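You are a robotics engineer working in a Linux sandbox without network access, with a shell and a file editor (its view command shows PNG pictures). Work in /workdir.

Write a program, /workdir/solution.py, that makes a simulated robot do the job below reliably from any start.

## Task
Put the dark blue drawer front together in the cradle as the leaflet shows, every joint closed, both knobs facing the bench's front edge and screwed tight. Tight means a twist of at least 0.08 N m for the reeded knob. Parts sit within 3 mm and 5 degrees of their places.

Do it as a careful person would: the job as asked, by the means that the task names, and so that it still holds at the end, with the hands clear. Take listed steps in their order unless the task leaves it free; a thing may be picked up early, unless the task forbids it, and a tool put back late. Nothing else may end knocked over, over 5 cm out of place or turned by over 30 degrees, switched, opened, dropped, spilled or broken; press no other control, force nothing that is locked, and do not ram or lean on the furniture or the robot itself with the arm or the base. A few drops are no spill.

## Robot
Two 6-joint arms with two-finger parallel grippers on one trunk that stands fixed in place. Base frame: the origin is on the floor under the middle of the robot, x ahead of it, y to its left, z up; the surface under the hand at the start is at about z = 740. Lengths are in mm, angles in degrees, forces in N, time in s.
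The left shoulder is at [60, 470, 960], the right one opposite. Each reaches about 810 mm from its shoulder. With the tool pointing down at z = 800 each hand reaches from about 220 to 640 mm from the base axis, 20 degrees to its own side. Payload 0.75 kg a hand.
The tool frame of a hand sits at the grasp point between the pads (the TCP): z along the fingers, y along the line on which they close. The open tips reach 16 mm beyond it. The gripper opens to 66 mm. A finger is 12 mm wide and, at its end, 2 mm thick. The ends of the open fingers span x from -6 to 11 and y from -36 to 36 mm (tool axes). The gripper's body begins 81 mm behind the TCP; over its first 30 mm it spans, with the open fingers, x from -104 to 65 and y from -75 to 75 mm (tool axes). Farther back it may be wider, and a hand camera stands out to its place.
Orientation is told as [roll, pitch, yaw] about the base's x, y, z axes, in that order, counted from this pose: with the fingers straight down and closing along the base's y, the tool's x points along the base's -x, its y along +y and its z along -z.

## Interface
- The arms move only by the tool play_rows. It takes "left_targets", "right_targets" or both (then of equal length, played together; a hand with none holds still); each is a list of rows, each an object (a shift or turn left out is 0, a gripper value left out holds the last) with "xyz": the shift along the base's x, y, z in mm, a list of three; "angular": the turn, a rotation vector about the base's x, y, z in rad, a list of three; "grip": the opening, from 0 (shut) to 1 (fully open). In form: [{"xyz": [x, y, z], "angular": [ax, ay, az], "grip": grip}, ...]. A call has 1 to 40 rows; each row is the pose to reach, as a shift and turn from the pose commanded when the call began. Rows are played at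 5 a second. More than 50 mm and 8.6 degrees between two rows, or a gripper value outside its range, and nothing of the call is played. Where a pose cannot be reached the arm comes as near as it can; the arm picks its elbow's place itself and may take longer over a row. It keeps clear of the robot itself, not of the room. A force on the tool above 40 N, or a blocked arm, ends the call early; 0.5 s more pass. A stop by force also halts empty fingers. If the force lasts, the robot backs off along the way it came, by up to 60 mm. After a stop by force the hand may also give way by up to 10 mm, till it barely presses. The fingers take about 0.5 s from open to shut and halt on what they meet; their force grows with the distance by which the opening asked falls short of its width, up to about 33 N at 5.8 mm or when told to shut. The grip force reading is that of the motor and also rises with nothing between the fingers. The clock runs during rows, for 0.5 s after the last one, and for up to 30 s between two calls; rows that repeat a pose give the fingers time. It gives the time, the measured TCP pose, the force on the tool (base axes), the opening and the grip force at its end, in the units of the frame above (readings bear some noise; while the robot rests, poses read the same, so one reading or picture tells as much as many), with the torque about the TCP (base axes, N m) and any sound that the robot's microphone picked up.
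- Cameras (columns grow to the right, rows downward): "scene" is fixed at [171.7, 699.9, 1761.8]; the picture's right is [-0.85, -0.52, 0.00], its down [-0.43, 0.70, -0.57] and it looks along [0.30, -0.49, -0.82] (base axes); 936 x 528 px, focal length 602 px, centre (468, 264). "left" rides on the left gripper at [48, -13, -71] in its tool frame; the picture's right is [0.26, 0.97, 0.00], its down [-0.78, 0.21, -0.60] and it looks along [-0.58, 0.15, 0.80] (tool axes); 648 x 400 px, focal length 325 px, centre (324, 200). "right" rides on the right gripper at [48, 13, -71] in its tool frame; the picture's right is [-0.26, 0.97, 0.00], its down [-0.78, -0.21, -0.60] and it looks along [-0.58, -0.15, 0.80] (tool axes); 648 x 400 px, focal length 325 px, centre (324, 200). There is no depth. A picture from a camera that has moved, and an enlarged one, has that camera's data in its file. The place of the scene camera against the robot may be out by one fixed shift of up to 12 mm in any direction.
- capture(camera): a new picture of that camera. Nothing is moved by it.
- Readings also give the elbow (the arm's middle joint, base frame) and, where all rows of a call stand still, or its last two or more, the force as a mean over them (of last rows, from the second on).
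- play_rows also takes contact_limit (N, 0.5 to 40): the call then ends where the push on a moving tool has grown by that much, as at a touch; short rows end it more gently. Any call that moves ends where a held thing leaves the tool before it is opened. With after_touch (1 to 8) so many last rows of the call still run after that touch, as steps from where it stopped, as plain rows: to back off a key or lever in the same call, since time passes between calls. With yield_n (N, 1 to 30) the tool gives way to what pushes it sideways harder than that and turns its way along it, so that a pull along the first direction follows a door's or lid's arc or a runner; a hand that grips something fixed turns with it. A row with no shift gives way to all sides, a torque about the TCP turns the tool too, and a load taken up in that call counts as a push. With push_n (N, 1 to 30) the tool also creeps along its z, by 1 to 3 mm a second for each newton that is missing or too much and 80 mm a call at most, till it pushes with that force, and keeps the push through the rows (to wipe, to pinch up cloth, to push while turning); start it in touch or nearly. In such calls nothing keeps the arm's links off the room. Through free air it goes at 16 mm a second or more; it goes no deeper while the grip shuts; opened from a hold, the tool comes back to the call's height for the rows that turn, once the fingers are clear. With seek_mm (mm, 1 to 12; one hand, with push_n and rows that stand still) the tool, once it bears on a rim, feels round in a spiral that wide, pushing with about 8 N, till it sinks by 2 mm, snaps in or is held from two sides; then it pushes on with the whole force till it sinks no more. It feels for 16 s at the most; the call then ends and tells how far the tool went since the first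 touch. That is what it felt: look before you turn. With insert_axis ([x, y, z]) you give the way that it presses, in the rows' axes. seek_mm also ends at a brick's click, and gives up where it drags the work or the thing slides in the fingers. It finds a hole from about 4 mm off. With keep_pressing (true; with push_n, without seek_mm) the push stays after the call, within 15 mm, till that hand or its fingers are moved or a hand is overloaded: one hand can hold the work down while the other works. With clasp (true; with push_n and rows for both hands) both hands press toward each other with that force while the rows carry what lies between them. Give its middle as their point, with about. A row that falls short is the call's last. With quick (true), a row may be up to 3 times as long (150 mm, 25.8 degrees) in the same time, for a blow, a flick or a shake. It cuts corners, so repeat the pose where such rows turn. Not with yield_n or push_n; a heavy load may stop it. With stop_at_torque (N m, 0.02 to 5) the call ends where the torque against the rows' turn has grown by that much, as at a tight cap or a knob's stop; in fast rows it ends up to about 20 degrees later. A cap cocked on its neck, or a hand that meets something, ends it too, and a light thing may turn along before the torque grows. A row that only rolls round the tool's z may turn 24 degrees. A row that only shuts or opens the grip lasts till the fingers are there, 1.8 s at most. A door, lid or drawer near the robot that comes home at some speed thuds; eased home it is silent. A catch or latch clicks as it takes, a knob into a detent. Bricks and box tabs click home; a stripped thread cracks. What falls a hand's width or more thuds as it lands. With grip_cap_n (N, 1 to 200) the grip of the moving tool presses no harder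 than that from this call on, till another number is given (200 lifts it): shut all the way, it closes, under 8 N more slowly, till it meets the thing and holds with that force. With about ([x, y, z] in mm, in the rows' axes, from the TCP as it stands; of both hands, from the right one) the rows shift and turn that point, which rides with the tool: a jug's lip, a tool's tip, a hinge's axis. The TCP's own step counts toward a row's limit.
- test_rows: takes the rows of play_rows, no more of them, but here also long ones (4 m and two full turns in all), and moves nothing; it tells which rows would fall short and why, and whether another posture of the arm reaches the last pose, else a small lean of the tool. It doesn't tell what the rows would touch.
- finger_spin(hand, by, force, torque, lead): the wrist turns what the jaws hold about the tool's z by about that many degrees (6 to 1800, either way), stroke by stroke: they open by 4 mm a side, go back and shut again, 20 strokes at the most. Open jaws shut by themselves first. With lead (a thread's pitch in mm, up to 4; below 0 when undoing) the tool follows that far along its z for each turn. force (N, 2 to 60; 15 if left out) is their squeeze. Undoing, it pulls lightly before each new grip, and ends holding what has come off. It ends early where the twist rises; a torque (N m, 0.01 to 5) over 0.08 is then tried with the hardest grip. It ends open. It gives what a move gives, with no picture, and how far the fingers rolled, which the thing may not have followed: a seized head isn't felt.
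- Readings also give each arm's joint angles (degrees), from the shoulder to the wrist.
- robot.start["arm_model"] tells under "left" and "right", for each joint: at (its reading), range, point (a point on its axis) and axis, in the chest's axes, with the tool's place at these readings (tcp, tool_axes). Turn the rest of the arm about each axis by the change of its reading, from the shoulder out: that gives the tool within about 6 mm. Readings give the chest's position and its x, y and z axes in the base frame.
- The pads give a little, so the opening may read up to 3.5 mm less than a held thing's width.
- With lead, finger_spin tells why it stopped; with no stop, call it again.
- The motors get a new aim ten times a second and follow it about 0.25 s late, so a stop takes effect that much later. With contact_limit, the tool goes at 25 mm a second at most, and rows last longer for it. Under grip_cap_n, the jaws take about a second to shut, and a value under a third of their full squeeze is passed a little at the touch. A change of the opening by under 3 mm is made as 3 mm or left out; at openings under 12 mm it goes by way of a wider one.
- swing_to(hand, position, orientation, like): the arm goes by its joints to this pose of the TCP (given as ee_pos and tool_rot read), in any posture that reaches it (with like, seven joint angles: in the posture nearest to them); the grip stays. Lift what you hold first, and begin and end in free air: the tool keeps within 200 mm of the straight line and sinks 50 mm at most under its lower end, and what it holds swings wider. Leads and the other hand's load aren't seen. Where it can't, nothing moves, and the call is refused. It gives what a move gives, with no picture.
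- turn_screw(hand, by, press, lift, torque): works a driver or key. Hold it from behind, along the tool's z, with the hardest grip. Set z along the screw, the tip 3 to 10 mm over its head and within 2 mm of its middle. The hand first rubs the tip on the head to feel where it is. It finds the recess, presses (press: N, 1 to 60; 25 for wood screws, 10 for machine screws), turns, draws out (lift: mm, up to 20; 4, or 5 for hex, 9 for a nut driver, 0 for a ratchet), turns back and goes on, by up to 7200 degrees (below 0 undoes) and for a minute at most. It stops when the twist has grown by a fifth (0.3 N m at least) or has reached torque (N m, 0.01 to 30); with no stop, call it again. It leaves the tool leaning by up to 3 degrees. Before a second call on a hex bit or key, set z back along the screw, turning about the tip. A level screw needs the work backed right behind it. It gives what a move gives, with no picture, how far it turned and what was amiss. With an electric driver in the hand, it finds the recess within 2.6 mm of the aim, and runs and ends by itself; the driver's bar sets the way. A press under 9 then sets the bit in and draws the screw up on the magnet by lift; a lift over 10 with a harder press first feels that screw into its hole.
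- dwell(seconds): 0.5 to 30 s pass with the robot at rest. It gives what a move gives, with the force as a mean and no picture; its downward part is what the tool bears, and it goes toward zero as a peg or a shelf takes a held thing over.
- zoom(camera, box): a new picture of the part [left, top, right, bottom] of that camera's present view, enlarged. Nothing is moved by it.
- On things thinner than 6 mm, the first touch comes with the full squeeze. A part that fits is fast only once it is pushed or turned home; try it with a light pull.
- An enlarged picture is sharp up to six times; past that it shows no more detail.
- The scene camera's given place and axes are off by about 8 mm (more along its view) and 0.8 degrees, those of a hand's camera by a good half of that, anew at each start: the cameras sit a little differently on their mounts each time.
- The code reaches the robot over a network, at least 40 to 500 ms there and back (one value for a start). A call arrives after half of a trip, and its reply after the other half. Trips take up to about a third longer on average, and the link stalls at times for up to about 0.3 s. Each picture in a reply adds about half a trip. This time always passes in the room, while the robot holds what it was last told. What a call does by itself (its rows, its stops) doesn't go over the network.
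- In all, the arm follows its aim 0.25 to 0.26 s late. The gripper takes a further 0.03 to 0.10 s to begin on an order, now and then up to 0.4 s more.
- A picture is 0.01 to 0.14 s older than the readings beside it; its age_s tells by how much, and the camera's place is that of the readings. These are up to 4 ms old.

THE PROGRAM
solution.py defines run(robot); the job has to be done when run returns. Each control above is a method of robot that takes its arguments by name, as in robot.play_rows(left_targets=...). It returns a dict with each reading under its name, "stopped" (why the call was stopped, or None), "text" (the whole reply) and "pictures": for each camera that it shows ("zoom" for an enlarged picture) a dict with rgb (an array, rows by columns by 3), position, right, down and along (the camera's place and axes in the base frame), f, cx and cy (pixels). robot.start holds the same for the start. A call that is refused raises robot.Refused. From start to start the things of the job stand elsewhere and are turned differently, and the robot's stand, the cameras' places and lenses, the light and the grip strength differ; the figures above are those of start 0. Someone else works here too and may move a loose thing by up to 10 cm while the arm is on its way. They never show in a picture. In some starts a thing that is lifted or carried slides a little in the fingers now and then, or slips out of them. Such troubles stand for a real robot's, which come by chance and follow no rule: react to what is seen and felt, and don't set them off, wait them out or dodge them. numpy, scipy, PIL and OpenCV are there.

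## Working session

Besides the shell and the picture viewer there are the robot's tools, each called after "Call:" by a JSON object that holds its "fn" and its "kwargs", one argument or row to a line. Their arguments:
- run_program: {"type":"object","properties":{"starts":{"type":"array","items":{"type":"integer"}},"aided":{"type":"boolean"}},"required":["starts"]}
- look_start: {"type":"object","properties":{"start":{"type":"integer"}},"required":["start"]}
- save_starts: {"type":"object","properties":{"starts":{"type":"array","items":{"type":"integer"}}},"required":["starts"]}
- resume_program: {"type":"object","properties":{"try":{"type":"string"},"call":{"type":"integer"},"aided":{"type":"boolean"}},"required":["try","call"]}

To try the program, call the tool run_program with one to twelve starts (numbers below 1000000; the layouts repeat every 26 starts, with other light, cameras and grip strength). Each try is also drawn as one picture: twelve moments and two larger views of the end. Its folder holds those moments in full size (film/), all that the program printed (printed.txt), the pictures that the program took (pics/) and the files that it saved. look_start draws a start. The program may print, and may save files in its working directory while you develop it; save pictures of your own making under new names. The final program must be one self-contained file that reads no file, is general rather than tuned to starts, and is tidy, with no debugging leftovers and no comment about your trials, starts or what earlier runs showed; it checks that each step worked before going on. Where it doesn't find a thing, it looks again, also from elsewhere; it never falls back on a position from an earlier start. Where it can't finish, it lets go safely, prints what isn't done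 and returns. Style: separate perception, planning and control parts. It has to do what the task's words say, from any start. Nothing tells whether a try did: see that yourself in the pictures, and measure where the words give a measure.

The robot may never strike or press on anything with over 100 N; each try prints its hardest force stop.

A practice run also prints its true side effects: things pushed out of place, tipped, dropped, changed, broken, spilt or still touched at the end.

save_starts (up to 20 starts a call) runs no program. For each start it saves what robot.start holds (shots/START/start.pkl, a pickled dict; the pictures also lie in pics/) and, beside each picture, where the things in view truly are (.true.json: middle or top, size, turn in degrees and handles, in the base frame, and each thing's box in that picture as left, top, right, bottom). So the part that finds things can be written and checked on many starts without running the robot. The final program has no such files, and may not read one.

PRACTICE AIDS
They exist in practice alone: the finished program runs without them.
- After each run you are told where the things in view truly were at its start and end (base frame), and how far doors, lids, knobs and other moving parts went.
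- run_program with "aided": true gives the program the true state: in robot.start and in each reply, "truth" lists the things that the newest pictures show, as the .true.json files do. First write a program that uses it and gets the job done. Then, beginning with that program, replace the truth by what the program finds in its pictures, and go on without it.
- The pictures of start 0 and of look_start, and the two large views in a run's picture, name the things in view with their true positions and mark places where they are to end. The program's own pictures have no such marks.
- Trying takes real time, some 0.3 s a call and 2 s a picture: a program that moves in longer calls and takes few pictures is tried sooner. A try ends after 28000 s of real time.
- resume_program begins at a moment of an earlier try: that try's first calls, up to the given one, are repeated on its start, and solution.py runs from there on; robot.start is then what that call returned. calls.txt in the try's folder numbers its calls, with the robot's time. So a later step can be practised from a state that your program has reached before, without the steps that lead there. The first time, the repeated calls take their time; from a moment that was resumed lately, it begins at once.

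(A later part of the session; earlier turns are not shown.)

```bash
cd /workdir && cat dev/e_search.py dev/f_scene.py
```

```text
# ======================================================================================
# Perception: finding things anywhere on the bench
# ======================================================================================


def silhouette(picture, camera, placed):
    """A mask of the pixels that some (pose, shape) pairs cover."""
    mask = np.zeros(picture.size[::-1], np.uint8)
    for T, shape in placed:
        for solid in shape.solids:
            points = apply(inverse(camera) @ T, solid.points)
            a, b = points[solid.edges[:, 0]], points[solid.edges[:, 1]]
            cut = (a[:, 2] < 20) != (b[:, 2] < 20)
            share = (20 - a[cut, 2:]) / (b[cut, 2:] - a[cut, 2:])
            points = np.vstack([points[points[:, 2] >= 20], a[cut] + share * (b[cut] - a[cut])])
            if len(points) > 2:
                pixels = np.clip(picture.pixels(np.eye(4), points)[0], -30000, 30000).astype(np.int32)
                cv2.fillConvexPoly(mask, cv2.convexHull(pixels), 1)
    return mask


class BenchMap:
    """Some pictures laid over the bench: at a chosen height, where it shows paint, wood, brass or paper."""

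    CELL = 3.0
    XS, YS = np.arange(BENCH_FRONT - 30, 830, CELL), np.arange(-780, 820, CELL)

    def __init__(self, sights):
        """Each sight is a picture, its camera's pose and the mask of what hides the bench in it."""
        self.layers, self.maps = [], {}
        grid = self._grid(BENCH_Z)[15::6, ::6]
        for picture, camera, hidden in sights:
            free = 1 - cv2.dilate(hidden, np.ones((7, 7), np.uint8))
            pixels, depth = picture.pixels(camera, grid)
            pixels = pixels[picture.shows(pixels) & (depth > 0)].astype(int)
            pixels = pixels[free[pixels[:, 1], pixels[:, 0]] > 0]
            if len(pixels) > 5:
                colours = self._colours(picture.channels, picture.channels[pixels[:, 1], pixels[:, 0]])
                self.layers.append((picture, camera, colours * free[..., None]))

    @staticmethod
    def _colours(channels, samples):
        bench = np.median(samples[samples[:, 0] >= np.median(samples[:, 0])], axis=0)
        light = channels[..., 0] / bench[0]
        warmth = channels[..., 1] / (channels[..., 0] + 0.02) - bench[1] / (bench[0] + 0.02)
        green = channels[..., 2] / (channels[..., 0] + 0.02) - bench[2] / (bench[0] + 0.02)
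        paint = np.clip((-warmth - 0.1) / 0.1, 0, 1) * (light < 0.8) * (green < 0.15)
        wood = np.clip((warmth - 0.12) / 0.1, 0, 1) * (light > 0.35)
        brass = np.clip((warmth - 0.55) / 0.2, 0, 1) * (light > 0.1)
        paper = np.clip(-warmth / 0.1, 0, 1)
        return np.dstack([paint, wood * (1 - brass), brass, paper, np.ones_like(light)]).astype(np.float32)

    def _grid(self, height):
        return np.stack([*np.meshgrid(self.XS, self.YS, indexing="ij"), np.full((len(self.XS), len(self.YS)), height)], -1)

    def at(self, height):
        """Maps of the four colours from -1 (not there) through 0 (unseen) to 1."""
        if height not in self.maps:
            grid, total = self._grid(height), 0
            for picture, camera, colours in self.layers:
                pixels, depth = picture.pixels(camera, grid)
                steepness = (camera[2, 3] - height) / np.linalg.norm(grid - camera[:3, 3], axis=-1)
                weight = (depth > 0) * np.maximum(steepness, 0) ** 4 * np.minimum(picture.f / np.abs(depth), 1)
                total = total + weight[..., None] * cv2.remap(colours, pixels.astype(np.float32), None, cv2.INTER_LINEAR)
            total = total + np.zeros((*grid.shape[:2], 5))
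            self.maps[height] = ((2 * total[..., :4] - total[..., 4:]) / (total[..., 4:] + 0.003)).astype(np.float32)
        return self.maps[height]

    def bare(self, footprints):
        """Where the bench was seen with nothing on it or near, or nothing but things with these outlines."""
        colour, known = self.at(BENCH_Z + 10)[..., :3].max(-1), np.zeros((len(self.XS), len(self.YS)), np.uint8)
        for points in footprints:
            cv2.fillConvexPoly(known, cv2.convexHull(self.cells(points)[:, ::-1].astype(np.int32)), 1)
        near = cv2.dilate(known, np.ones((15, 15), np.uint8)) > 0
        return cv2.erode(((colour < -0.3) | (near & (colour < 0.3)) | (known > 0)).astype(np.uint8), np.ones((5, 5), np.uint8))

    @classmethod
    def cells(cls, points):
        return ((points[:, :2] - (cls.XS[0], cls.YS[0])) / cls.CELL).astype(int)

    def leaflet(self):
        """The pose of the leaflet's lower edge at which its sheet covers the most paper; None if there is too little."""
        def marks(places):
            turn, scores = places[:, 2:] * DEG, 0
            points = np.dstack([places[:, :1] + np.cos(turn) * x - np.sin(turn) * y,
                                places[:, 1:2] + np.sin(turn) * x + np.cos(turn) * y, 0 * turn + z + BENCH_Z])
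            for picture, camera, colours in self.layers:
                pixels, depth = picture.pixels(camera, points.astype(np.float32))
                paper = cv2.blur(colours[..., 3] - 0.35 * colours[..., 4], (7, 7))
                scores = scores + (cv2.remap(paper, pixels.astype(np.float32), None, cv2.INTER_LINEAR) * (depth > 0)) @ weights
            return scores

        grid = np.array(list(itertools.product([0], np.arange(-250, 251, 25) * 1.0, np.arange(-37, 335, 24.7))))
        inside = (np.abs(grid[:, 1]) < SHEET[0] / 2) & (np.abs(grid[:, 2] - SHEET[1] / 2) < SHEET[1] / 2)
        (x, y, z), weights = SHEET_LEAN @ grid.T, np.where(inside, 1, -1) / inside.sum()
        places = np.array(list(itertools.product(range(480, 860, 30), range(-690, 700, 45), range(-30, 31, 12))), float)
        for scale in (1, 0.5, 0.25, 0.12):
            best = places[np.argsort(-marks(places))[:4]]
            places = np.vstack([place + scale * np.array([15, 22, 6]) * (np.indices((3, 3, 3)).reshape(3, -1).T - 1)
                                for place in best])
        scores = marks(places)
        x, y, turn = places[scores.argmax()]
        self.dbg = scores.max()
        return pose(rot_z(turn * DEG) @ SHEET_LEAN, (x, y, BENCH_Z)) if scores.max() > 0.1 else None

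    def match(self, pattern, count):
        """The best few (score, pose) pairs of a pattern."""
        values = self.at(pattern.height)[..., pattern.colour]
        rows, columns = np.nonzero(cv2.erode(values, np.ones((3, 3))) > 0.3)
        if not len(rows):
            return []
        border = pattern.reach // 2
        top, left = max(rows.min() - border, 0), max(columns.min() - border, 0)
        values = values[top:rows.max() + border + 1, left:columns.max() + border + 1]
        scores = np.array([cv2.filter2D(values, -1, kernel, borderType=cv2.BORDER_CONSTANT)
                           for kernel in pattern.kernels])
        best, turn, found = scores.max(0), scores.argmax(0), []
        for _ in range(count):
            i, j = np.unravel_index(best.argmax(), best.shape)
            place = pose(rot_z(pattern.turns[turn[i, j]]), (self.XS[top + i], self.YS[left + j], BENCH_Z))
            found.append((best[i, j], place @ pattern.rest))
            cv2.circle(best, (int(j), int(i)), int(pattern.apart / self.CELL), -1.0, -1)
        return found


class Pattern:
    """What a thing shows from above when it rests in some way: patches of its colour, and a rim without."""

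    def __init__(self, kind, attitude, lift, height, colour, patches, turns, apart, least=0.4):
        self.kind, self.colour, self.apart, self.least = kind, colour, apart, least
        self.rest, self.height, self.turns = pose(attitude, lift * EZ), BENCH_Z + height, np.array(turns) * DEG
        self.reach = int(max(np.hypot(abs(x) + a / 2 + 12, abs(y) + b / 2 + 12) for x, y, a, b in patches) / BenchMap.CELL)
        ticks = np.arange(-self.reach, self.reach + 1) * BenchMap.CELL
        xs, ys = np.meshgrid(ticks, ticks, indexing="ij")
        self.kernels = [self._kernel(xs * np.cos(t) + ys * np.sin(t), ys * np.cos(t) - xs * np.sin(t), patches)
                        for t in self.turns]

    @staticmethod
    def _kernel(xs, ys, patches):
        def area(x, y, a, b):
            cover = (np.clip((a / 2 - np.abs(xs - x)) / BenchMap.CELL + 0.5, 0, 1)
                     * np.clip((b / 2 - np.abs(ys - y)) / BenchMap.CELL + 0.5, 0, 1))
            return cover / cover.sum()

        kernel = 0
        for x, y, a, b in patches:
            rim = sum(area(x + s * (a / 2 + 6), y, 8, b) + area(x, y + s * (b / 2 + 6), a, 8) for s in (-1, 1))
            kernel = kernel + (area(x, y, a - 2, b - 2) / 2 - rim / 8) / len(patches)
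        return kernel.astype(np.float32)


PATTERNS = {
    "cradle": [Pattern(CRADLE, np.eye(3), 0, 34, 1,
                       [(0, s * 190, 60, 20) for s in (-1, 1)]
                       + [(t * 20.5, s * 125, 20, 70) for s in (-1, 1) for t in (-1, 1)], range(-40, 41, 2), 100, 0.15)],
    "rail": [Pattern(RAIL, np.eye(3), 22.5, 45, 0, [(0, 0, 20, 360)], range(-90, 90, 2), 25),
             Pattern(RAIL, FACE_UP, 10, 20, 0, [(0, 0, 45, 360)], range(-90, 90, 2), 40)],
    "panel": [Pattern(PANEL, FACE_UP, 10, 14, 0, [(0, 0, 118, 130)], range(-90, 90, 4), 80)],
    "upright": [Pattern(MUNTIN, FACE_UP, 10, 20, 0, [(0, 0, 100, 45)], range(-90, 90, 5), 40),
                Pattern(MUNTIN, rot_x(np.pi / 2), 22.5, 45, 0, [(0, 0, 20, 100)], range(-90, 90, 5), 25)],
    "knob": [Pattern(KNOB, FACE_UP, 0, 20, 2, [(0, 0, 26, 26)], (0, 45), 25)],
}


def tumbled(kind, T):
    """The poses in which a part that has fallen would show from above much as it does at T."""
    def on_bench(there):
        return shifted(there, (BENCH_Z - apply(there, kind.shape.points)[:, 2].min()) * EZ)

    if kind is KNOB:
        attitudes = [FACE_DOWN] + [rot_z(turn * DEG) @ TOPPLED for turn in range(0, 360, 30)]
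        return [on_bench(pose(R, T[:3, 3] + 16 * R[:, 0])) for R in attitudes]
    level = np.flatnonzero(np.abs(T[2, :3]) < 0.5)
    spans = np.ptp(kind.shape.points, axis=0)[level[::-1]]
    rises = sorted(itertools.product((0, -20, 20, -40, 40), repeat=2), key=np.linalg.norm)[1:]
    leans = np.arcsin(np.clip(rises / spans, -0.8, 0.8)) @ np.eye(3)[level]
    return [on_bench(T @ pose(rotation(lean))) for lean in leans] + [shifted(T, lift * EZ) for lift in (20, 40, 57)]


# ======================================================================================
# Perception: the scene as it is known
# ======================================================================================


class Thing:
    """A thing of the job. It lies loose, is held by a hand, or is placed in the cradle."""

    def __init__(self, name, family, kind):
        self.name, self.family, self.kind, self.frame = name, family, kind, Frame(name)
        self.holder, self.grasp, self.placed = None, None, False
        self.grooves, self.identified = {}, family not in ("rail", "upright")


class Scene:
    """The things, the arms' true postures and the cameras' true places."""

    NUMBERS = {"rail": 2, "panel": 2, "upright": 3, "cradle": 1, "knob": 2}
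    SCENE_CAMERA = spread(0.8, (10, 10, 16))

    def __init__(self, start):
        self.belief, self.things = Belief(), []
        self.names, self.balances = itertools.count(), {}
        self.tools, self.opening, self.q = {}, {}, {}
        for hand in SIDE:
            self.belief.put(hand, np.zeros(13), ToolFrame.ERRORS)
            self.belief.put(hand + " play", np.zeros(6), ToolFrame.PLAY)
            self.belief.put(hand + " camera", nominal_mount(hand), spread(0.4, (2.8, 2.8, 4.5)))
            self.tools[hand] = ToolFrame(hand, hand + " play", joint_angles(hand, tool_reading(start, hand)), 0)
        self.belief.put("scene camera", camera_reading(start["pictures"]["scene"]), self.SCENE_CAMERA)

    def read(self, q, opening):
        """Takes in the arms' readings."""
        self.opening = dict(opening)
        for hand, tool in self.tools.items():
            travel = np.abs(q[hand] - tool.q)
            if travel.max() > 0.2 * DEG:
                self.belief.fade(tool.play, np.exp(-travel / (8 * DEG) - travel.max()), ToolFrame.PLAY)
                self.belief.loosen(hand, 0.02 * np.sqrt(min(travel.max(), 1)) * ToolFrame.ERRORS)
            tool.q, tool.torques = q[hand], Posture(hand, q[hand]).weight_torques(*self.load(hand))

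    @property
    def cradle(self):
        return next((thing for thing in self.things if thing.kind is CRADLE), None)

    def held(self, hand):
        return next((thing for thing in self.things if thing.holder == hand), None)

    def load(self, hand):
        thing = self.held(hand)
        return (thing.kind.mass, self.belief.values[thing.name][:3, 3]) if thing else (0.0, np.zeros(3))

    def pose(self, thing):
        return self.belief.pose(thing.frame)

    def tool(self, hand):
        return self.belief.pose(self.tools[hand])

    def camera(self, name):
        return Frame(name + " camera", self.tools.get(name))

    def readings_for(self, hand, tool):
        """The joint readings at which the tool truly has this pose; None if it is out of reach."""
        q = joint_angles(hand, shifted(tool, -self.belief.values[hand][10:]))
        if q is None:
            return None
        return q - self.tools[hand].slack(self.belief.values, Posture(hand, q).weight_torques(*self.load(hand)))

    def loose(self, family=None):
        return [t for t in self.things if not (t.placed or t.holder) and family in (None, t.family)]

    def missing(self):
        return [family for family, number in self.NUMBERS.items()
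                if sum(thing.family == family for thing in self.things) < number]

    def add(self, family, kind, T, sigma):
        thing = Thing(f"{family} {next(self.names)}", family, kind)
        self.belief.put(thing.name, T, sigma)
        self.things.append(thing)
        return thing

    def remove(self, thing):
        """Forgets a thing, and whatever sits on it."""
        for child in [t for t in self.things if t.frame.parent is thing.frame]:
            self.remove(child)
        self.things.remove(thing)
        self.belief.drop(thing.name)

    def turn(self, thing, by):
        """Gives a held thing other axes, in which it looks the same."""
        self.belief.turn(thing.name, by)
        thing.grasp = thing.grasp.turned(inverse(by))

    def attach(self, thing, parent, T, sigma):
        thing.frame.parent = parent
        self.belief.put(thing.name, T, sigma)

    def hold(self, hand, thing, grasp):
        """Notes that a hand has shut on a thing, which squares it and centres it between the pads."""
        T = self.belief.relative(thing.frame, self.tools[hand])[0]
        closing, spot = T[:3, :3] @ grasp.tool[:3, 1], apply(T, grasp.tool[:3, 3])
        if thing.kind is KNOB or grasp.swivels:
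            closing, spot = unit(EY - T[1, 0] * T[:3, 0]), apply(T, grasp.tool[0, 3] * EX)
        square = rotation(cross(closing, EY))
        T = pose(square @ T[:3, :3], square @ (T[:3, 3] - spot) + spot * (1, 0, 1))
< truncated lines 287-322 >
...tool, HAND_BODY), (Fixed(posture.fore_frame), FOREARM_BODY),
                       (Fixed(posture.upper_frame), UPPER_ARM_BODY)]
        return bodies + [(None, ROBOT_BASE), (None, BENCH_TOP)]

    def view(self, camera, raw, zoomed=False, lasting=False):
        """A view of a new picture. A lasting one stays valid when the arms have moved on."""
        picture = Picture(raw, self.balances.get(camera) if zoomed else None)
        self.balances[camera] = picture.balance
        tools = self.tools
        if lasting:
            tools = {hand: ToolFrame(hand, tool.play, tool.q, tool.torques) for hand, tool in tools.items()}
            if camera in tools:
                tools[camera].play = f"past play {next(self.names)}"
                self.belief.put(tools[camera].play, np.zeros(6), ToolFrame.PLAY)
        return View(picture, Frame(camera + " camera", tools.get(camera)), self.robot_bodies(tools))

    def forget_views(self):
        for name in [name for name in self.belief.values if name.startswith("past play")]:
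            self.belief.drop(name)

    def bodies(self):
        return [(thing.frame, thing.kind.shape) for thing in self.things]

    def fit(self, views, things, sweep=True):
        bodies = self.bodies()
        return Fit(self.belief, [view.with_bodies(bodies) for view in views], [t.frame for t in things]).run(sweep)

    def place_camera(self, hand, view):
        """Finds where a hand's camera truly sits, from the fingers that it sees."""
        fingers = [frame for frame, shape in view.bodies
                   if shape in FINGERS.values() and frame.parent is view.camera.parent]
        name = hand + " camera"
        for scale in (1.0, 0.3):
            self.belief.put(name, self.belief.values[name], scale * spread(0.4, (2.8, 2.8, 4.5)))
            fit = Fit(self.belief, [view], fingers, 12).run()
            fit.accept()
        self.belief.loosen(name, spread(0.1, 0.3))
        return min(fit.support(finger)[0] for finger in fingers) > 0.5

    def track(self, views, watched):
        """Takes in some views; returns those of the watched things that they don't show where they should be."""
        rest = [thing for thing in self.things if thing not in watched]
        fit = self.fit(views, rest)
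        found, expected = fit.total()
        if found >= 0.5 * expected:
            fit.accept()
            for thing in self.loose():
                if thing in rest and fit.support(thing.frame)[0] < 0.25 and 20 < fit.support(thing.frame)[1] < found:
                    self.remove(thing)
        return [thing for thing in watched if not self._follow(views, thing)]

    def _follow(self, views, thing):
        """Finds a thing again that may have slid a little, slid by more, or been turned."""
        before, usual = self.belief.state(), None
        best = (0.35 if thing.holder else 0.5, None)
        for start, size, handicap, enough in self._guesses(thing):
            if best[0] > enough:
                break
            self.belief.values[thing.name] = before[0][thing.name] @ start
            self.belief.loosen(thing.name, self._slide_doubt(thing, size))
            fit = self.fit(views, [thing])
            found, expected = fit.counts[thing.frame]
            usual = expected if usual is None else usual
            score = found / max(expected, usual, 1) - handicap * (1 + 30 / (found + 10))
            if usual <= 8:
                score = bool(thing.holder or thing.placed) - handicap
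            if score > best[0]:
                fit.accept()
                best = (score, self.belief.state())
            self.belief.restore(before)
        self.belief.restore(best[1] or before)
        return bool(best[1])

    def _guesses(self, thing):
        """Where a thing may be: a move in its axes, a doubt, a handicap, and the score that makes the guess needless."""
        yield np.eye(4), 0.4, 0, 1
        yield np.eye(4), 5, 0.045, 0.93
        pivots = [pose(R) for R in (rot_z(np.pi / 2), np.eye(3), rot_x(np.pi / 2))]
        if thing.holder:
            pivots = [inverse(self.belief.values[thing.name])] + pivots[:thing.grasp.swivels]
        for angle, pivot in itertools.product((15, -15, 30, -30, 45, -45)[:6 if thing.holder else 2], pivots):
            yield pivot @ pose(rot_y(angle * DEG)) @ inverse(pivot), 5, 0.15, 0.6

    def _slide_doubt(self, thing, size):
        if not thing.holder:
            return spread((0.4 * size, 0.4 * size, size), size, self.pose(thing)[:3, :3].T)
        root = spread((0.3 * size, size, 0.3 * size), (size, 0.2 * size, size), self.belief.values[thing.name][:3, :3].T)
        rocks = thing.kind is KNOB
        return np.c_[root, spread(size * np.array([2 * thing.grasp.swivels, rocks, rocks]), 0)]

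    # Telling parts apart

    @staticmethod
    def narrow_face(thing, side):
        """A narrow long face of a rail or upright: its normal and a grid of points across and along it."""
        normal, along = (side * EZ, 130 * EY) if thing.family == "rail" else (side * EY, 40 * EZ)
        return normal, 22.5 * normal + np.arange(-8, 9)[:, None, None] * EX + np.linspace(-1, 1, 15)[:, None] * along

    def read_grooves(self, view, thing):
        """Notes for each narrow face that the view shows well whether it has the dark stripe of a groove."""
        T, camera = self.pose(thing), self.belief.pose(view.camera)
        placed = [(self.belief.pose(frame), shape) for frame, shape in self.bodies() + view.bodies]
        for side in (-1, 1):
            normal, points = self.narrow_face(thing, side)
            pixels, depth = view.picture.pixels(camera, apply(T, points))
            lips = pixels[[0, -1]].reshape(-1, 2)
            met = first_hits(camera[:3, 3], view.picture.rays(camera, lips), placed)[0]
            shown = ((np.abs(met - depth[[0, -1]].ravel()) < 2) & view.picture.shows(lips, 2)).reshape(2, -1).all(0)
            sight = apply(inverse(T), camera[:3, 3]) - points[8]
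            shown &= (np.abs(sight[:, 0]) < 1.6 * sight @ normal) & (np.linalg.norm(pixels[0] - pixels[-1], axis=1) > 11)
            if shown.sum() >= 4:
                profile = view.picture.read(pixels[:, shown])[..., 0].mean(1)
                dip = min(profile[k] / min(profile[1:k].max(), profile[k + 1:-1].max()) for k in range(4, 13))
                thing.grooves.setdefault(side, []).append(dip)

    def grooved(self, thing, side):
        """Whether a narrow face has a groove; None if that isn't known."""
        dip = np.median(thing.grooves.get(side, [0.6]))
        return None if 0.5 < dip < 0.7 else bool(dip < 0.6)

    def identify(self):
        """Settles each rail's and upright's kind and which way round it lies; returns the faces still to be seen."""
        unseen = []
        for thing in self.loose("rail") + self.loose("upright"):
            faces = {side: self.grooved(thing, side) for side in (-1, 1)}
            kinds = [t.kind for t in self.things if t.family == "upright" and t is not thing and t.identified]
            one_groove = thing.family == "rail" or MUNTIN in kinds or False in faces.values()
            if thing.identified:
                continue
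            if thing.family == "upright" and (all(faces.values()) or kinds.count(STILE) == 2):
                thing.kind, thing.identified = MUNTIN, True
            elif one_groove and faces[-1] != faces[1]:
                thing.kind, thing.identified = RAIL if thing.family == "rail" else STILE, True
                if faces[-1] or faces[1] is False:
                    self.belief.turn(thing.name, HALF_TURN_X)
            else:
                unseen += [(thing, side) for side in (-1, 1) if faces[side] is None or faces[-1] is faces[1] is False]
                continue
            return self.identify()
        return unseen

    # Finding things

    def bench_map(self, views):
        sights = []
        for view in views:
            camera = self.belief.pose(view.camera)
            placed = [(self.belief.pose(frame), shape) for frame, shape in view.bodies + self.bodies()
                      if shape is not BENCH_TOP and shape is not CRADLE.shape]
            sights.append((view.picture, camera, silhouette(view.picture, camera, placed)))
        return BenchMap(sights)

    def relax(self, share):
        """Forgets a share of what is known of the cameras and of where things are."""
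        for hand in SIDE:
            self.belief.loosen(hand, share * ToolFrame.ERRORS)
        self.belief.loosen("scene camera", share * self.SCENE_CAMERA)
        for thing in self.things:
            if thing.frame.parent is None:
                self.belief.loosen(thing.name, share * self._rest_doubt(thing.family, self.pose(thing), 5, 12))

    def align(self, view):
        """Corrects a camera's pose by the things known so far; False if it shows too little of them."""
        fit = self.fit([view], self.things)
        found, expected = fit.total()
        if found < max(0.65 * expected, 25):
            return False
        fit.accept()
        self.relax(0.1)
        return True

    def survey(self, views):
        """Finds what is missing, taking in each view as soon as known things tie it to the others."""
        tied, rest = [], list(views)
        while rest:
            fresh = [view for view in rest if self.align(view)] if self.things else rest[:1]
            if not fresh:
                break
            tied, rest = tied + fresh, [view for view in rest if view not in fresh]
            self._refit(tied)
            self.discover(tied if self.things else fresh)
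        self._refit(tied)
        if self.missing():
            self.discover(tied, thorough=True)
            self._refit(tied)
        self._review(tied)
        return tied

    def _review(self, views):
        """Forgets each placed part that the views don't bear out, provided that it turns up elsewhere."""
        placed = [thing for thing in self.things if thing.placed and thing.kind is not CRADLE]
        fit = placed and self.fit(views, placed, False)
        for thing in placed:
            share, count = fit.support(thing.frame)
            if thing in self.things and share < 0.4 and count > 10:
                things, state = list(self.things), self.belief.state()
                self.remove(thing)
                self.discover(views, thorough=True)
                if thing.family in self.missing():
                    self.things = things
                    self.belief.restore(state)

    def _refit(self, views):
        """Fits everything anew to some views, and forgets the loose things that they don't bear out."""
        if self.things:
            self.relax(0.5)
            fit = self.fit(views, self.things, False)
            wide = Fit(self.belief, fit.views, fit.wanted).reach_out().run(False)
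            fit = max(fit, wide, key=lambda fit: fit.total()[0])
            fit.accept()
            for thing in self.loose():
                share, count = fit.support(thing.frame)
                if share < 0.7 and count > 8:
                    self.remove(thing)

    def discover(self, views, thorough=False):
        """Looks for all missing things in some views, the large ones first; if thorough, also for tumbled ones."""
        for family in self.missing():
            while family in self.missing():
                best = (0.65, None)
                for kind, T, slant in self._candidates(self.bench_map(views), family, thorough):
                    for turn in (0, np.pi / 2) if kind is PANEL else (0,):
                        best = max(best, self._try(views, family, kind, T @ pose(rot_x(turn)), slant), key=lambda b: b[0])
                    if best[0] > 0.88:
                        break
                if best[1] is None:
                    break
                self._adopt(views[0].camera, family, *best[1:])

    @staticmethod
    def _candidates(bench, family, thorough):
        """Kinds and poses that a missing thing may have, the likeliest first, each with the doubt of its slant."""
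        matches = sorted(((score, pattern.kind, T) for pattern in PATTERNS[family]
                          for score, T in bench.match(pattern, 3) if score > pattern.least), key=lambda match: -match[0])
        yield from ((kind, T, 0) for _, kind, T in matches)
        if family == "knob" or thorough and family != "cradle":
            yield from ((kind, there, 5) for _, kind, T in matches[:3] for there in tumbled(kind, T))

    @staticmethod
    def _rest_doubt(family, T, turn, shift, slant=0):
        tilt, up = np.maximum({"panel": (5, 6), "cradle": (0.02, 0.05)}.get(family, (0.5, 0.5)), slant)
        return spread((tilt, tilt, turn), (shift, shift, up), T[:3, :3].T)

    def _try(self, views, family, kind, T, slant):
        """How well a thing fits the views when it lies about like this: a score, its kind, pose and doubt."""
        before = self.belief.state()
        self.belief.cov *= 0.02
        thing = self.add(family, kind, T, self._rest_doubt(family, T, 2.5 + slant / 2, 3.5 + slant / 3, slant))
        fit = self.fit(views, [thing]).run(False)
        fit.accept()
        share, count = fit.support(thing.frame)
        T, doubt = self.pose(thing), np.linalg.cholesky(self.belief.doubt(thing.frame))
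        self.things.remove(thing)
        self.belief.restore(before)
        score = share * count / (count + 2) - 0.07 * bool(slant)
        possible = T[0, 3] > BENCH_FRONT - 12 and (kind is CRADLE or not self._occupied(kind, T))
        return score * possible, kind, T, doubt

    def _adopt(self, camera, family, kind, T, doubt):
        """Takes in a new thing, whose pose is known as that camera sees it."""
        thing = self.add(family, kind, T, self._rest_doubt(family, T, 15, 80))
        thing.placed = kind is CRADLE
        self.belief.observe(thing.frame, camera, inverse(self.belief.pose(camera)) @ T,
                            np.c_[2 * doubt, spread((3, 3, 0), (0, 0, 30), T[:3, :3].T)])
        self._lay_flat(thing)

    def _occupied(self, kind, T):
        points = apply(T, kind.blocks[0][0] + 0.5 * (kind.probes - kind.blocks[0][0]))
        return any(np.any(np.all(np.abs(apply(inverse(self.pose(thing)), points) - centre) < half, axis=1))
                   for thing in self.things if thing.kind is not CRADLE for centre, half in thing.kind.blocks[:1])

    def _lay_flat(self, thing):
        """Takes a part that lies nearly flat on the bench to lie exactly so."""
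        T = self.pose(thing)
        up = np.round(T[2, :3])
        if T[2, :3] @ up > np.cos(1.5 * DEG) and np.abs(up).sum() == 1:
            flat = pose(rotation(cross(T[:3, :3] @ up, EZ)) @ T[:3, :3], T[:3, 3])
            height = apply(flat, thing.kind.probes)[:, 2].min() - BENCH_Z
            if abs(height) < 2.5:
                self.belief.observe(thing.frame, None, shifted(flat, -height * EZ),
                                    spread((0.2, 0.2, 40), (50, 50, 0.3), T[:3, :3].T))
```

```bash
cd /workdir && sed -n 100,150p dev/f_scene.py; cat dev/c_edges.py
```

```text
    def hold(self, hand, thing, grasp):
        """Notes that a hand has shut on a thing, which squares it and centres it between the pads."""
        T = self.belief.relative(thing.frame, self.tools[hand])[0]
        closing, spot = T[:3, :3] @ grasp.tool[:3, 1], apply(T, grasp.tool[:3, 3])
        if thing.kind is KNOB or grasp.swivels:
            closing, spot = unit(EY - T[1, 0] * T[:3, 0]), apply(T, grasp.tool[0, 3] * EX)
        square = rotation(cross(closing, EY))
        T = pose(square @ T[:3, :3], square @ (T[:3, 3] - spot) + spot * (1, 0, 1))
        thing.holder, thing.grasp, thing.placed = hand, grasp, False
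        self.attach(thing, self.tools[hand], T, spread((1.2, 1.5, 1.2), (1.5, 0.8, 1.5), T[:3, :3].T))

    def let_go(self, thing):
        """Notes that a thing now rests on the bench."""
        thing.holder = thing.grasp = None
        self.attach(thing, None, self.pose(thing), spread(1, 1.2))

    def seat(self, thing, base, offset):
        """Notes that a thing now sits in its joint on another, though perhaps not quite home."""
        thing.holder, thing.grasp, thing.placed = None, None, True
        self.attach(thing, base.frame, offset, spread(0.6, (0.5, 0.7, 2.5)))

    def sway(self):
        """Notes that the front may have leant over a little in its cradle, and its parts in their joints."""
        def lean(things, degrees, height):
            twist = degrees * DEG * np.r_[EY, cross(height * EZ, EY)]
            self.belief.loosen_together({t.name: np.linalg.solve(twists(values[t.name]), twist) for t in things})

        values = self.belief.values
        for rail in [t for t in self.things if t.placed and t.frame.parent is self.cradle.frame]:
            parts = [t for t in self.things if t.frame.parent is rail.frame]
            lean([rail], 1.2, PLATE + 10)
            lean(parts, 0.6, RAIL_HEIGHT / 2 - 5)
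            for part in parts:
                lean([part], 0.4 if part.family == "upright" else 0.15, RAIL_HEIGHT / 2 - 5)

    # Views

    def robot_bodies(self, tools):
        bodies = []
        for hand, tool in tools.items():
            posture = Posture(hand, tool.q)
            bodies += [(Fixed(pose(None, side * self.opening[hand] / 2 * EY), tool), shape)
                       for side, shape in FINGERS.items()]
            bodies += [(tool, HAND_BODY), (Fixed(posture.fore_frame), FOREARM_BODY),
                       (Fixed(posture.upper_frame), UPPER_ARM_BODY)]
        return bodies + [(None, ROBOT_BASE), (None, BENCH_TOP)]

    def view(self, camera, raw, zoomed=False, lasting=False):
        """A view of a new picture. A lasting one stays valid when the arms have moved on."""
        picture = Picture(raw, self.balances.get(camera) if zoomed else None)
        self.balances[camera] = picture.balance

# ======================================================================================
# Perception: pictures, and the edges that a model should show in them
# ======================================================================================


class Picture:
    """A picture as brightness, warmth (red less blue) and green, in units of the bench's brightness."""

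    def __init__(self, raw, balance=None):
        rgb = raw["rgb"].astype(np.float32)
        sparse = rgb[::4, ::4].reshape(-1, 3)
        level = sparse.mean(1)
        if balance is None:
            light = sparse[(level >= np.percentile(level, 75)) & (sparse.max(1) < 252)]
            balance = np.median(light / light.mean(1, keepdims=True), axis=0) if len(light) else np.ones(3)
        self.balance = balance
        mix = np.array([[1 / 3, 1 / 3, 1 / 3], [1, 0, -1], [-0.5, 1, -0.5]]) / balance
        mix /= max(np.percentile(level, 90), 110)
        self.channels = cv2.GaussianBlur(cv2.transform(rgb, mix.astype(np.float32)), (0, 0), 0.7)
        self.f, self.centre = raw["f"], np.array([raw["cx"], raw["cy"]]) - 0.5
        self.size = np.array(rgb.shape[1::-1])

    def pixels(self, camera, points):
        """Where points appear for a camera pose, and their depths."""
        local = (np.asarray(points) - camera[:3, 3]) @ camera[:3, :3]
        return self.f * local[..., :2] / np.maximum(local[..., 2:], 1e-3) + self.centre, local[..., 2]

    def rays(self, camera, pixels):
        """The lines of sight through pixels, scaled to a depth of 1."""
        flat = (pixels - self.centre) / self.f
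        return np.concatenate([flat, np.ones_like(flat[..., :1])], axis=-1) @ camera[:3, :3].T

    def shows(self, pixels, margin=0):
        return np.all((pixels >= margin) & (pixels <= self.size - 1 - margin), axis=-1)

    def read(self, pixels):
        return cv2.remap(self.channels, pixels.astype(np.float32), None, cv2.INTER_LINEAR,
                         borderMode=cv2.BORDER_REPLICATE)


def first_hits(eye, rays, placed):
    """For rays from the eye: the depth, body number, solid number and material of what each meets first."""
    depth = np.full(len(rays), np.inf)
    body, part, material = np.full((3, len(rays)), -1)
    directions = unit(rays)
    for b, (T, shape) in enumerate(placed):
        origin = (eye - T[:3, 3]) @ T[:3, :3]
        local = None
        for k, solid in enumerate(shape.solids):
            to_centre = T[:3, :3] @ (solid.centre - origin)
            beyond = to_centre @ to_centre - solid.radius ** 2
            near = np.flatnonzero(directions @ to_centre > (np.sqrt(beyond) if beyond > 0 else -np.inf))
            if not len(near):
                continue
            if local is None:
                local = rays @ T[:3, :3]
            slope = solid.planes[:, :3] @ local[near].T
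            slope[slope == 0] = 1e-12
            t = -(solid.planes[:, :3] @ origin + solid.planes[:, 3])[:, None] / slope
            enter = np.where(slope < 0, t, -np.inf).max(0)
            hit = (enter < np.where(slope > 0, t, np.inf).min(0)) & (enter > 0) & (enter < depth[near])
            near = near[hit]
            depth[near], body[near], part[near], material[near] = enter[hit], b, k, solid.material
    return depth, body, part, material


class Edges:
    """Points on the visible edges of some bodies in one picture, and what the picture shows across them."""

    CANDIDATES = 3

    def __init__(self, picture, camera, placed, wanted, spacing):
        self.picture = picture
        rows = np.vstack([np.zeros((0, 12))] + [self._sample(camera, *placed[b], b, spacing) for b in wanted])
        self.local, points, tangents = rows[:, 0:3], rows[:, 3:6], rows[:, 6:9]
        self.body, solid, crease = rows[:, 9].astype(int), rows[:, 10].astype(int), rows[:, 11] > 0
        self.pixels, self.depth = picture.pixels(camera, points)
        along = unit(picture.pixels(camera, points + 0.1 * tangents)[0] - self.pixels)
        self.normal = np.c_[along[:, 1], -along[:, 0]]
        keep = self._classify(camera, placed, points, solid, crease)
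        for name in ("local", "body", "pixels", "depth", "normal", "weights", "blur", "firm", "sure"):
            setattr(self, name, getattr(self, name)[keep])

    def _sample(self, camera, T, shape, number, spacing):
        """Rows of local point, point, tangent, body, solid and crease flag, evenly spaced in the picture."""
        picture = self.picture
        relative = inverse(camera) @ T
        sight = unit(inverse(relative)[:3, 3] - (shape.starts + shape.ends) / 2)
        a, b = (sight * shape.normal_a).sum(1), (sight * shape.normal_b).sum(1)
        shown = np.where((a > b)[:, None], shape.normal_a, shape.normal_b)
        mirroring = (np.abs(shown).max(1) > 0.999) & (np.maximum(a, b) < 0.17) & (np.maximum(a, b) > 0.03) & shape.glossy
        chosen = np.flatnonzero(np.where(shape.is_crease, np.minimum(a, b) > 0.08, (a * b < 0) & ~mirroring))
        flip = np.sign((cross(shape.normal_a + shape.normal_b, shape.ends - shape.starts) * -sight).sum(1))[chosen]
        start, end = shape.starts[chosen], shape.ends[chosen]
        p, q = apply(relative, start), apply(relative, end)
        low, high = -picture.centre / picture.f, (picture.size - 1 - picture.centre) / picture.f
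        walls = np.array([[1, 0, -low[0]], [0, 1, -low[1]], [-1, 0, high[0]], [0, -1, high[1]]])
        dp, dq = p @ walls.T, q @ walls.T
        crossing = dp / np.where(dp == dq, 1e-12, dp - dq)
        t0, t1 = np.where(dp < 0, crossing, 0).max(1), np.where(dq < 0, crossing, 1).min(1)
        inside = (t0 < t1) & ~((dp < 0) & (dq < 0)).any(1)
        p, q = p + t0[:, None] * (q - p), p + t1[:, None] * (q - p)
        zp, zq = np.maximum(p[:, 2], 1e-3), np.maximum(q[:, 2], 1e-3)
        length = picture.f * np.linalg.norm(p[:, :2] / zp[:, None] - q[:, :2] / zq[:, None], axis=1)
        count = np.where(inside, length / spacing + (chosen * 0.618) % 1, 0).astype(int)
        edge = np.repeat(np.arange(len(count)), count)
        s = (np.arange(len(edge)) - np.repeat(np.cumsum(count) - count, count) + 0.5) / count[edge]
        s = s * zp[edge] / (s * zp[edge] + (1 - s) * zq[edge])
        span = (end - start)[edge]
        local = start[edge] + (t0[edge] + s * (t1 - t0)[edge])[:, None] * span
        tangents = unit(span) @ T[:3, :3].T * np.where(flip[edge] < 0, -1, 1)[:, None]
        return np.c_[local, apply(T, local), tangents, np.full(len(edge), number),
                     shape.owner[chosen][edge], shape.is_crease[chosen][edge]]

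    def _classify(self, camera, placed, points, solid, crease):
        """Finds what lies on both sides of each point, and from that the change of colour to expect."""
        n = len(points)
        side = np.vstack([self.pixels - 1.5 * self.normal, self.pixels + 3.0 * self.normal])
        depth, body, part, material = first_hits(camera[:3, 3], self.picture.rays(camera, side), placed)
        own = (body == np.tile(self.body, 2)) & (part == np.tile(solid, 2))
        inner, outer, behind = material[:n], material[n:], depth[n:] - self.depth
        slack = 2 + 8 * self.depth / self.picture.f
        keep = own[:n] & self.picture.shows(self.pixels, 3) & np.where(crease, own[n:], behind > -slack)
        keep &= crease | (inner != outer) | (behind > 5)
        self.weights = CONTRAST[inner, outer]
        self.firm = self.weights.any(1) | (crease & (inner == BRASS))
        keep &= self.firm | np.isin(inner, (PAINT, WOOD))
        self.blur = np.where(self.firm, np.where(inner == BRASS, 0.15, 0.08), np.where(crease, 0.5, 0.3))
        self.blur[(behind < slack) & ~crease] = 0.4
        self.sure = self.firm & (outer != ROBOT) & ~((outer == WOOD) & (behind < 45)) & ((inner != ROBOT) | (outer != PAINT))
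        return keep

    def strength(self, change, level):
        """How well changes of colour about some levels (one row of each for each point) agree with the expected ones."""
        light = level[..., :1] + 0.08
        change = change / light
        change[..., 1:] -= change[..., :1] * level[..., 1:] / light
        expected = np.einsum("nkc,nc->nk", change, self.weights)
        return np.where(self.weights.any(1)[:, None], expected, np.hypot(0.6 * change[..., 0], change[..., 1]))

    def agreement(self, shifts, width):
        """How well all points together lie on edges of some width, for each column of their shifts."""
        places, half = self.pixels[:, None] + shifts, self.normal[:, None] * width
        outer, inner = self.picture.read(places + half), self.picture.read(places - half)
        return np.clip(self.strength(outer - inner, (outer + inner) / 2), 0, np.where(self.firm, 0.3, 0.1)[:, None]).sum(0)

    def search(self, reach, spacing):
        """Finds the clearest few edges within reach (pixels) along each point's normal."""
        steps = np.arange(-reach - 4, reach + 5)
        line = self.pixels[:, None] + steps[:, None] * self.normal[:, None]
        along = (self.normal[:, ::-1] * (1, -1))[:, None] * min(spacing / 4, 2.0)
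        profile = sum(self.picture.read(line + k * along) for k in (-1, 0, 1)) / 3
        response = self.strength(profile[:, 4:-2] - profile[:, 2:-4], (profile[:, 6:] + profile[:, :-6]) / 2)
        before, here, after = response[:, :-2], response[:, 1:-1], response[:, 2:]
        peak = (here >= before) & (here > after) & (here > 0.04) & self.picture.shows(line[:, 4:-4], 1)
        score = np.where(peak, here, 0)
        best = np.argsort(-score, axis=1)[:, :self.CANDIDATES]
        fraction = 0.5 * (after - before) / np.maximum(2 * here - before - after, 1e-6)
        self.offsets = np.take_along_axis(steps[4:-4] + np.clip(fraction, -0.5, 0.5), best, 1)
        score = np.take_along_axis(score, best, 1)
        self.scores = np.minimum(score / 0.14, 1) * score / np.maximum(score[:, :1], 1e-6)

    def linearise(self, camera, poses):
        """Each point's shift in the picture since it was sampled, and the twist rates of both its coordinates."""
        points = np.zeros_like(self.local)
        for b in np.unique(self.body):
            points[self.body == b] = apply(poses[b], self.local[self.body == b])
        pixels, depth = self.picture.pixels(camera, points)
        flat = (pixels - self.picture.centre) / self.picture.f
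        rate = (camera[:3, :2].T - flat[:, :, None] * camera[:3, 2]) * (self.picture.f / depth)[:, None, None]
        return pixels - self.pixels, np.concatenate([cross(points[:, None], rate), rate], axis=-1)

    def misfit(self, shift, tolerance):
        """The way from each point to its likeliest edge, in pixels, and how far that edge is trusted."""
        ways = self.offsets - (shift * self.normal).sum(1)[:, None]
        trust = self.scores / (1 + (ways / tolerance[:, None]) ** 2) ** 2
        best = trust.argmax(1)[:, None]
        return np.take_along_axis(ways, best, 1)[:, 0], np.take_along_axis(trust, best, 1)[:, 0]
```

```bash
cd /workdir && cat dev/d_belief.py
```

```text
# ======================================================================================
# Perception: the joint estimate of all poses and of the robot's own errors
# ======================================================================================


def as_root(sigma):
    """A root of a covariance, from standard deviations or as it is given."""
    return np.diag(sigma) if np.ndim(sigma) == 1 else sigma


def spread(turn, shift, axes=np.eye(3)):
    """A root of a pose's covariance, from its deviations (degrees and mm) about and along some axes."""
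    root = np.zeros((6, 6))
    root[:3, :3], root[3:, 3:] = axes * np.multiply(turn, DEG), axes * shift
    return root


class Belief:
    """Named values (poses or vectors) with one covariance. A pose varies by a turn and shift in its own axes."""

    def __init__(self):
        self.values, self.slots, self.cov = {}, {}, np.zeros((0, 0))

    def put(self, name, value, sigma):
        """Sets a value that owes nothing to the others."""
        self.drop(name)
        root = as_root(sigma)
        n, size = len(self.cov), len(root)
        self.values[name], self.slots[name] = value, slice(n, n + size)
        self.cov = np.pad(self.cov, (0, size))
        self.cov[n:, n:] = root @ root.T

    def drop(self, name):
        if name in self.slots:
            gone = self.slots.pop(name)
            size = gone.stop - gone.start
            del self.values[name]
            self.cov = np.delete(np.delete(self.cov, gone, 0), gone, 1)
            self.slots = {key: slice(s.start - size, s.stop - size) if s.start > gone.start else s
                          for key, s in self.slots.items()}

    def loosen(self, name, sigma):
        root = as_root(sigma)
        self.cov[self.slots[name], self.slots[name]] += root @ root.T

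    def loosen_together(self, changes):
        """Adds one doubt that changes several named values at once."""
        column = np.zeros(len(self.cov))
        for name, change in changes.items():
            column[self.slots[name]] = change
        self.cov = self.cov + np.outer(column, column)

    def turn(self, name, by):
        """Gives a pose other axes of its own."""
        slot, change = self.slots[name], twists(inverse(by))
        self.values[name] = self.values[name] @ by
        self.cov[slot, :] = change @ self.cov[slot, :]
        self.cov[:, slot] = self.cov[:, slot] @ change.T

    def fade(self, name, keep, sigma):
        """Keeps only a share of what is known of a vector that is otherwise as uncertain as sigma."""
        slot = self.slots[name]
        self.values[name] = keep * self.values[name]
        self.cov[slot, :] *= keep[:, None]
        self.cov[:, slot] *= keep
        self.loosen(name, sigma * np.sqrt(1 - keep ** 2))

    def varied(self, step):
        values = {}
        for name, value in self.values.items():
            part = step[self.slots[name]]
            values[name] = value + part if value.ndim == 1 else value @ pose(rotation(part[:3]), part[3:])
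        return values

    def state(self):
        return dict(self.values), dict(self.slots), self.cov.copy()

    def restore(self, state):
        self.values, self.slots, self.cov = dict(state[0]), dict(state[1]), state[2].copy()

    def locate(self, frame, values=None, known=None):
        """A frame's pose, and its twist for a change of each of the belief's numbers."""
        known = {} if known is None else known
        if frame not in known:
            if frame is None:
                known[frame] = np.eye(4), np.zeros((6, len(self.cov)))
            else:
                values = values or self.values
                known[frame] = frame.place(values, self.slots, *self.locate(frame.parent, values, known))
        return known[frame]

    def pose(self, frame):
        return self.locate(frame)[0]

    def relative(self, frame, against):
        """A frame's pose in another, and the rates of its turn about and shift along its own axes."""
        (T, J), (base, base_rates) = self.locate(frame), self.locate(against)
        return inverse(base) @ T, np.linalg.solve(twists(T), J - base_rates)

    def doubt(self, frame, against=None):
        """The covariance of a frame's pose in another."""
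        rates = self.relative(frame, against)[1]
        return rates @ self.cov @ rates.T

    def observe(self, frame, against, measured, sigma):
        """Takes in a measurement of a frame's pose in another."""
        T, rates = self.relative(frame, against)
        error = inverse(T) @ measured
        gain = self.cov @ rates.T @ np.linalg.inv(rates @ self.cov @ rates.T + as_root(sigma) @ as_root(sigma).T)
        self.values = self.varied(gain @ np.r_[rotation_vector(error[:3, :3]), error[:3, 3]])
        self.cov = self.cov - gain @ rates @ self.cov
        self.cov = (self.cov + self.cov.T) / 2


class Frame:
    """A frame that stands in its parent (None: the base) at a pose of the belief."""

    def __init__(self, name, parent=None):
        self.name, self.parent = name, parent

    def place(self, values, slots, T, J):
        T, J = T @ values[self.name], J.copy()
        J[:, slots[self.name]] += twists(T)
        return T, J


class Fixed:
    """A frame at a known pose in its parent."""

    def __init__(self, T, parent=None):
        self.T, self.parent = T, parent

    def place(self, values, slots, T, J):
        return T @ self.T, J


class ToolFrame:
    """The true tool frame of an arm at some joint readings.

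    The arm's errors are offsets and give of the joints and a shift of the shoulder; `play` names
    the small errors of the joints that change with every move.
    """

    ERRORS = np.r_[np.array([0.9, 0.5, 0.5, 2.6, 0.8, 1.4]) * DEG, np.array([0.05, 0.12, 0.5, 0.4]) * DEG, 3, 3, 3]
    PLAY = np.array([0.06, 0.06, 0.08, 0.14, 0.08, 0.14]) * DEG
    parent = None

    def __init__(self, hand, play, q, torques):
        self.hand, self.play, self.q, self.torques = hand, play, q, torques

    def slack(self, values, torques):
        """How far the joints truly are from their readings."""
        errors = values[self.hand]
        return errors[:6] + np.r_[0, errors[6:10], 0] * torques + values[self.play]

    def place(self, values, slots, T, J):
        posture = Posture(self.hand, self.q + self.slack(values, self.torques))
        rates, J = posture.twists(), J.copy()
        J[:, slots[self.hand]] = np.c_[rates, (rates * self.torques)[:, 1:5], np.eye(6)[:, 3:]]
        J[:, slots[self.play]] = rates
        return shifted(posture.tool, values[self.hand][10:]), J


class View:
    """A picture with its camera's frame and the (frame, shape) pairs of all that may show in it."""

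    def __init__(self, picture, camera, bodies):
        self.picture, self.camera, self.bodies = picture, camera, bodies

    def with_bodies(self, bodies):
        return View(self.picture, self.camera, self.bodies + bodies)


class Fit:
    """Moves the belief till the edges of the wanted frames lie on the edges in the views."""

    INDEPENDENT_POINTS = 30

    def __init__(self, belief, views, wanted, spacing=9):
        self.belief, self.views, self.wanted, self.spacing = belief, views, wanted, spacing
        self.prior = np.linalg.inv(belief.cov)
        self.root = np.linalg.cholesky(belief.cov)
        self.step = np.zeros(len(belief.cov))
        self.information = self.prior
        self.counts = {frame: np.zeros(2) for frame in wanted}

    def run(self, sweep=True):
        self._sample()
        if sweep and self._sweep([[0, 1, 2]], 50):
            self._sample()
            self._sweep([[k] for k in range(6)], 97)
            self._sample()
        for reach, tolerances in ((8, (4.0, 2.5, 1.5)), (4, (1.2, 0.8, 0.7))):
            if reach == 4:
                self._sample()
            for edges in self.edges:
                edges.search(reach, self.spacing)
            for tolerance in tolerances:
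                self._descend(tolerance)
        return self

    def reach_out(self):
        """Draws the belief toward edges that lie far off, as the ends of long things may."""
        for tolerances in ((16, 12), (8, 6)):
            self._sample()
            for edges in self.edges:
                edges.search(tolerances[0] + 6, self.spacing)
            for tolerance in tolerances:
                self._descend(tolerance)
        return self

    def total(self):
        """The numbers of all strong edge points that were found and that were expected."""
        return sum(self.counts.values(), np.zeros(2))

    def support(self, frame):
        """The share of a frame's expected strong edge points that were found in place, and their number."""
        found, expected = self.counts[frame]
        return found / max(expected, 1), expected

    def accept(self):
        self.belief.values = self.belief.varied(self.step)
        cov = np.linalg.inv(self.information)
        self.belief.cov = (cov + cov.T) / 2

    def _placed(self):
        values, known = self.belief.varied(self.step), {}
        return lambda frame: self.belief.locate(frame, values, known)

    def _sample(self):
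        locate = self._placed()
        self.seen, self.edges = [], []
        for view in self.views:
            wanted = [b for b, (frame, _) in enumerate(view.bodies) if frame in self.wanted]
            placed = [(locate(frame)[0], shape) for frame, shape in view.bodies]
            edges = Edges(view.picture, locate(view.camera)[0], placed, wanted, self.spacing)
            if len(edges.body):
                self.seen.append(view)
                self.edges.append(edges)

    def _linearise(self, view, edges, locate):
        numbers = np.unique(edges.body)
        camera, camera_rate = locate(view.camera)
        shift, rates = edges.linearise(camera, {b: locate(view.bodies[b][0])[0] for b in numbers})
        return shift, rates, {b: locate(view.bodies[b][0])[1] - camera_rate for b in numbers}

    def _sweep(self, groups, percentile):
        """Tries a grid along each group of the belief's most telling doubts; False if they are too small for that.

        A grid is fine enough for the given percentile of the points.
        """
        locate, movers = self._placed(), []
        for view, edges in zip(self.seen, self.edges):
            _, rates, relative = self._linearise(view, edges, locate)
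            mover = np.zeros((len(rates), 2, len(self.step)))
            for b, J in relative.items():
                mover[edges.body == b] = rates[edges.body == b] @ (J @ self.root)
            movers.append(mover)
        if sum(map(len, movers)) < 6:
            return False
        across = np.vstack([np.einsum("nc,nck->nk", e.normal, m) for e, m in zip(self.edges, movers)])
        modes = np.linalg.svd(across, full_matrices=False)[2][:6]
        moves = np.abs(across @ modes.T)
        sizes = np.maximum(np.percentile(moves, percentile, axis=0), np.sqrt((moves ** 2).mean(0))) + 1e-6
        if sizes.max() < 2:
            return False
        start, best = modes @ np.linalg.solve(self.root, self.step), np.zeros(6)
        for group in groups:
            pitch = max(1.5, (np.prod(np.maximum(6 * sizes[group], 2)) / 2500) ** (1 / len(group)))
            ticks = [np.arange(-int(3 * s / pitch), int(3 * s / pitch) + 1) * pitch / s if k in group else [best[k]]
                     for k, s in enumerate(sizes)]
            grid = np.array(list(itertools.product(*ticks)))
            grid = grid[(grid[:, group] ** 2).sum(1) < 10]
            score = sum(edges.agreement(np.einsum("nck,gk->ngc", mover @ modes.T, grid), 0.8 + pitch * 0.8)
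                        for edges, mover in zip(self.edges, movers))
            best = grid[np.argmax(score / len(across) - 0.002 * ((grid + start) ** 2).sum(1))]
        self.step = self.step + self.root @ (best @ modes)
        return True

    def _descend(self, tolerance):
        locate = self._placed()
        information, pull = self.prior.copy(), -self.prior @ self.step
        self.counts = {frame: np.zeros(2) for frame in self.wanted}
        for view, edges in zip(self.seen, self.edges):
            shift, rates, relative = self._linearise(view, edges, locate)
            rows = np.einsum("nc,nck->nk", edges.normal, rates)
            noise = np.hypot(0.4, edges.blur * edges.picture.f / edges.depth)
            ways, trust = edges.misfit(shift, np.hypot(tolerance, 2 * noise))
            weight = trust / noise ** 2
            for b, J in relative.items():
                own = edges.body == b
                weighted = rows[own].T * weight[own] * min(1, self.INDEPENDENT_POINTS / own.sum())
                information += J.T @ (weighted @ rows[own]) @ J
                pull += J.T @ (weighted @ ways[own])
                self.counts[view.bodies[b][0]] += (trust[own & edges.sure] > 0.2).sum(), (own & edges.sure).sum()
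        self.information = information
        self.step = self.step + np.linalg.solve(information, pull)
```

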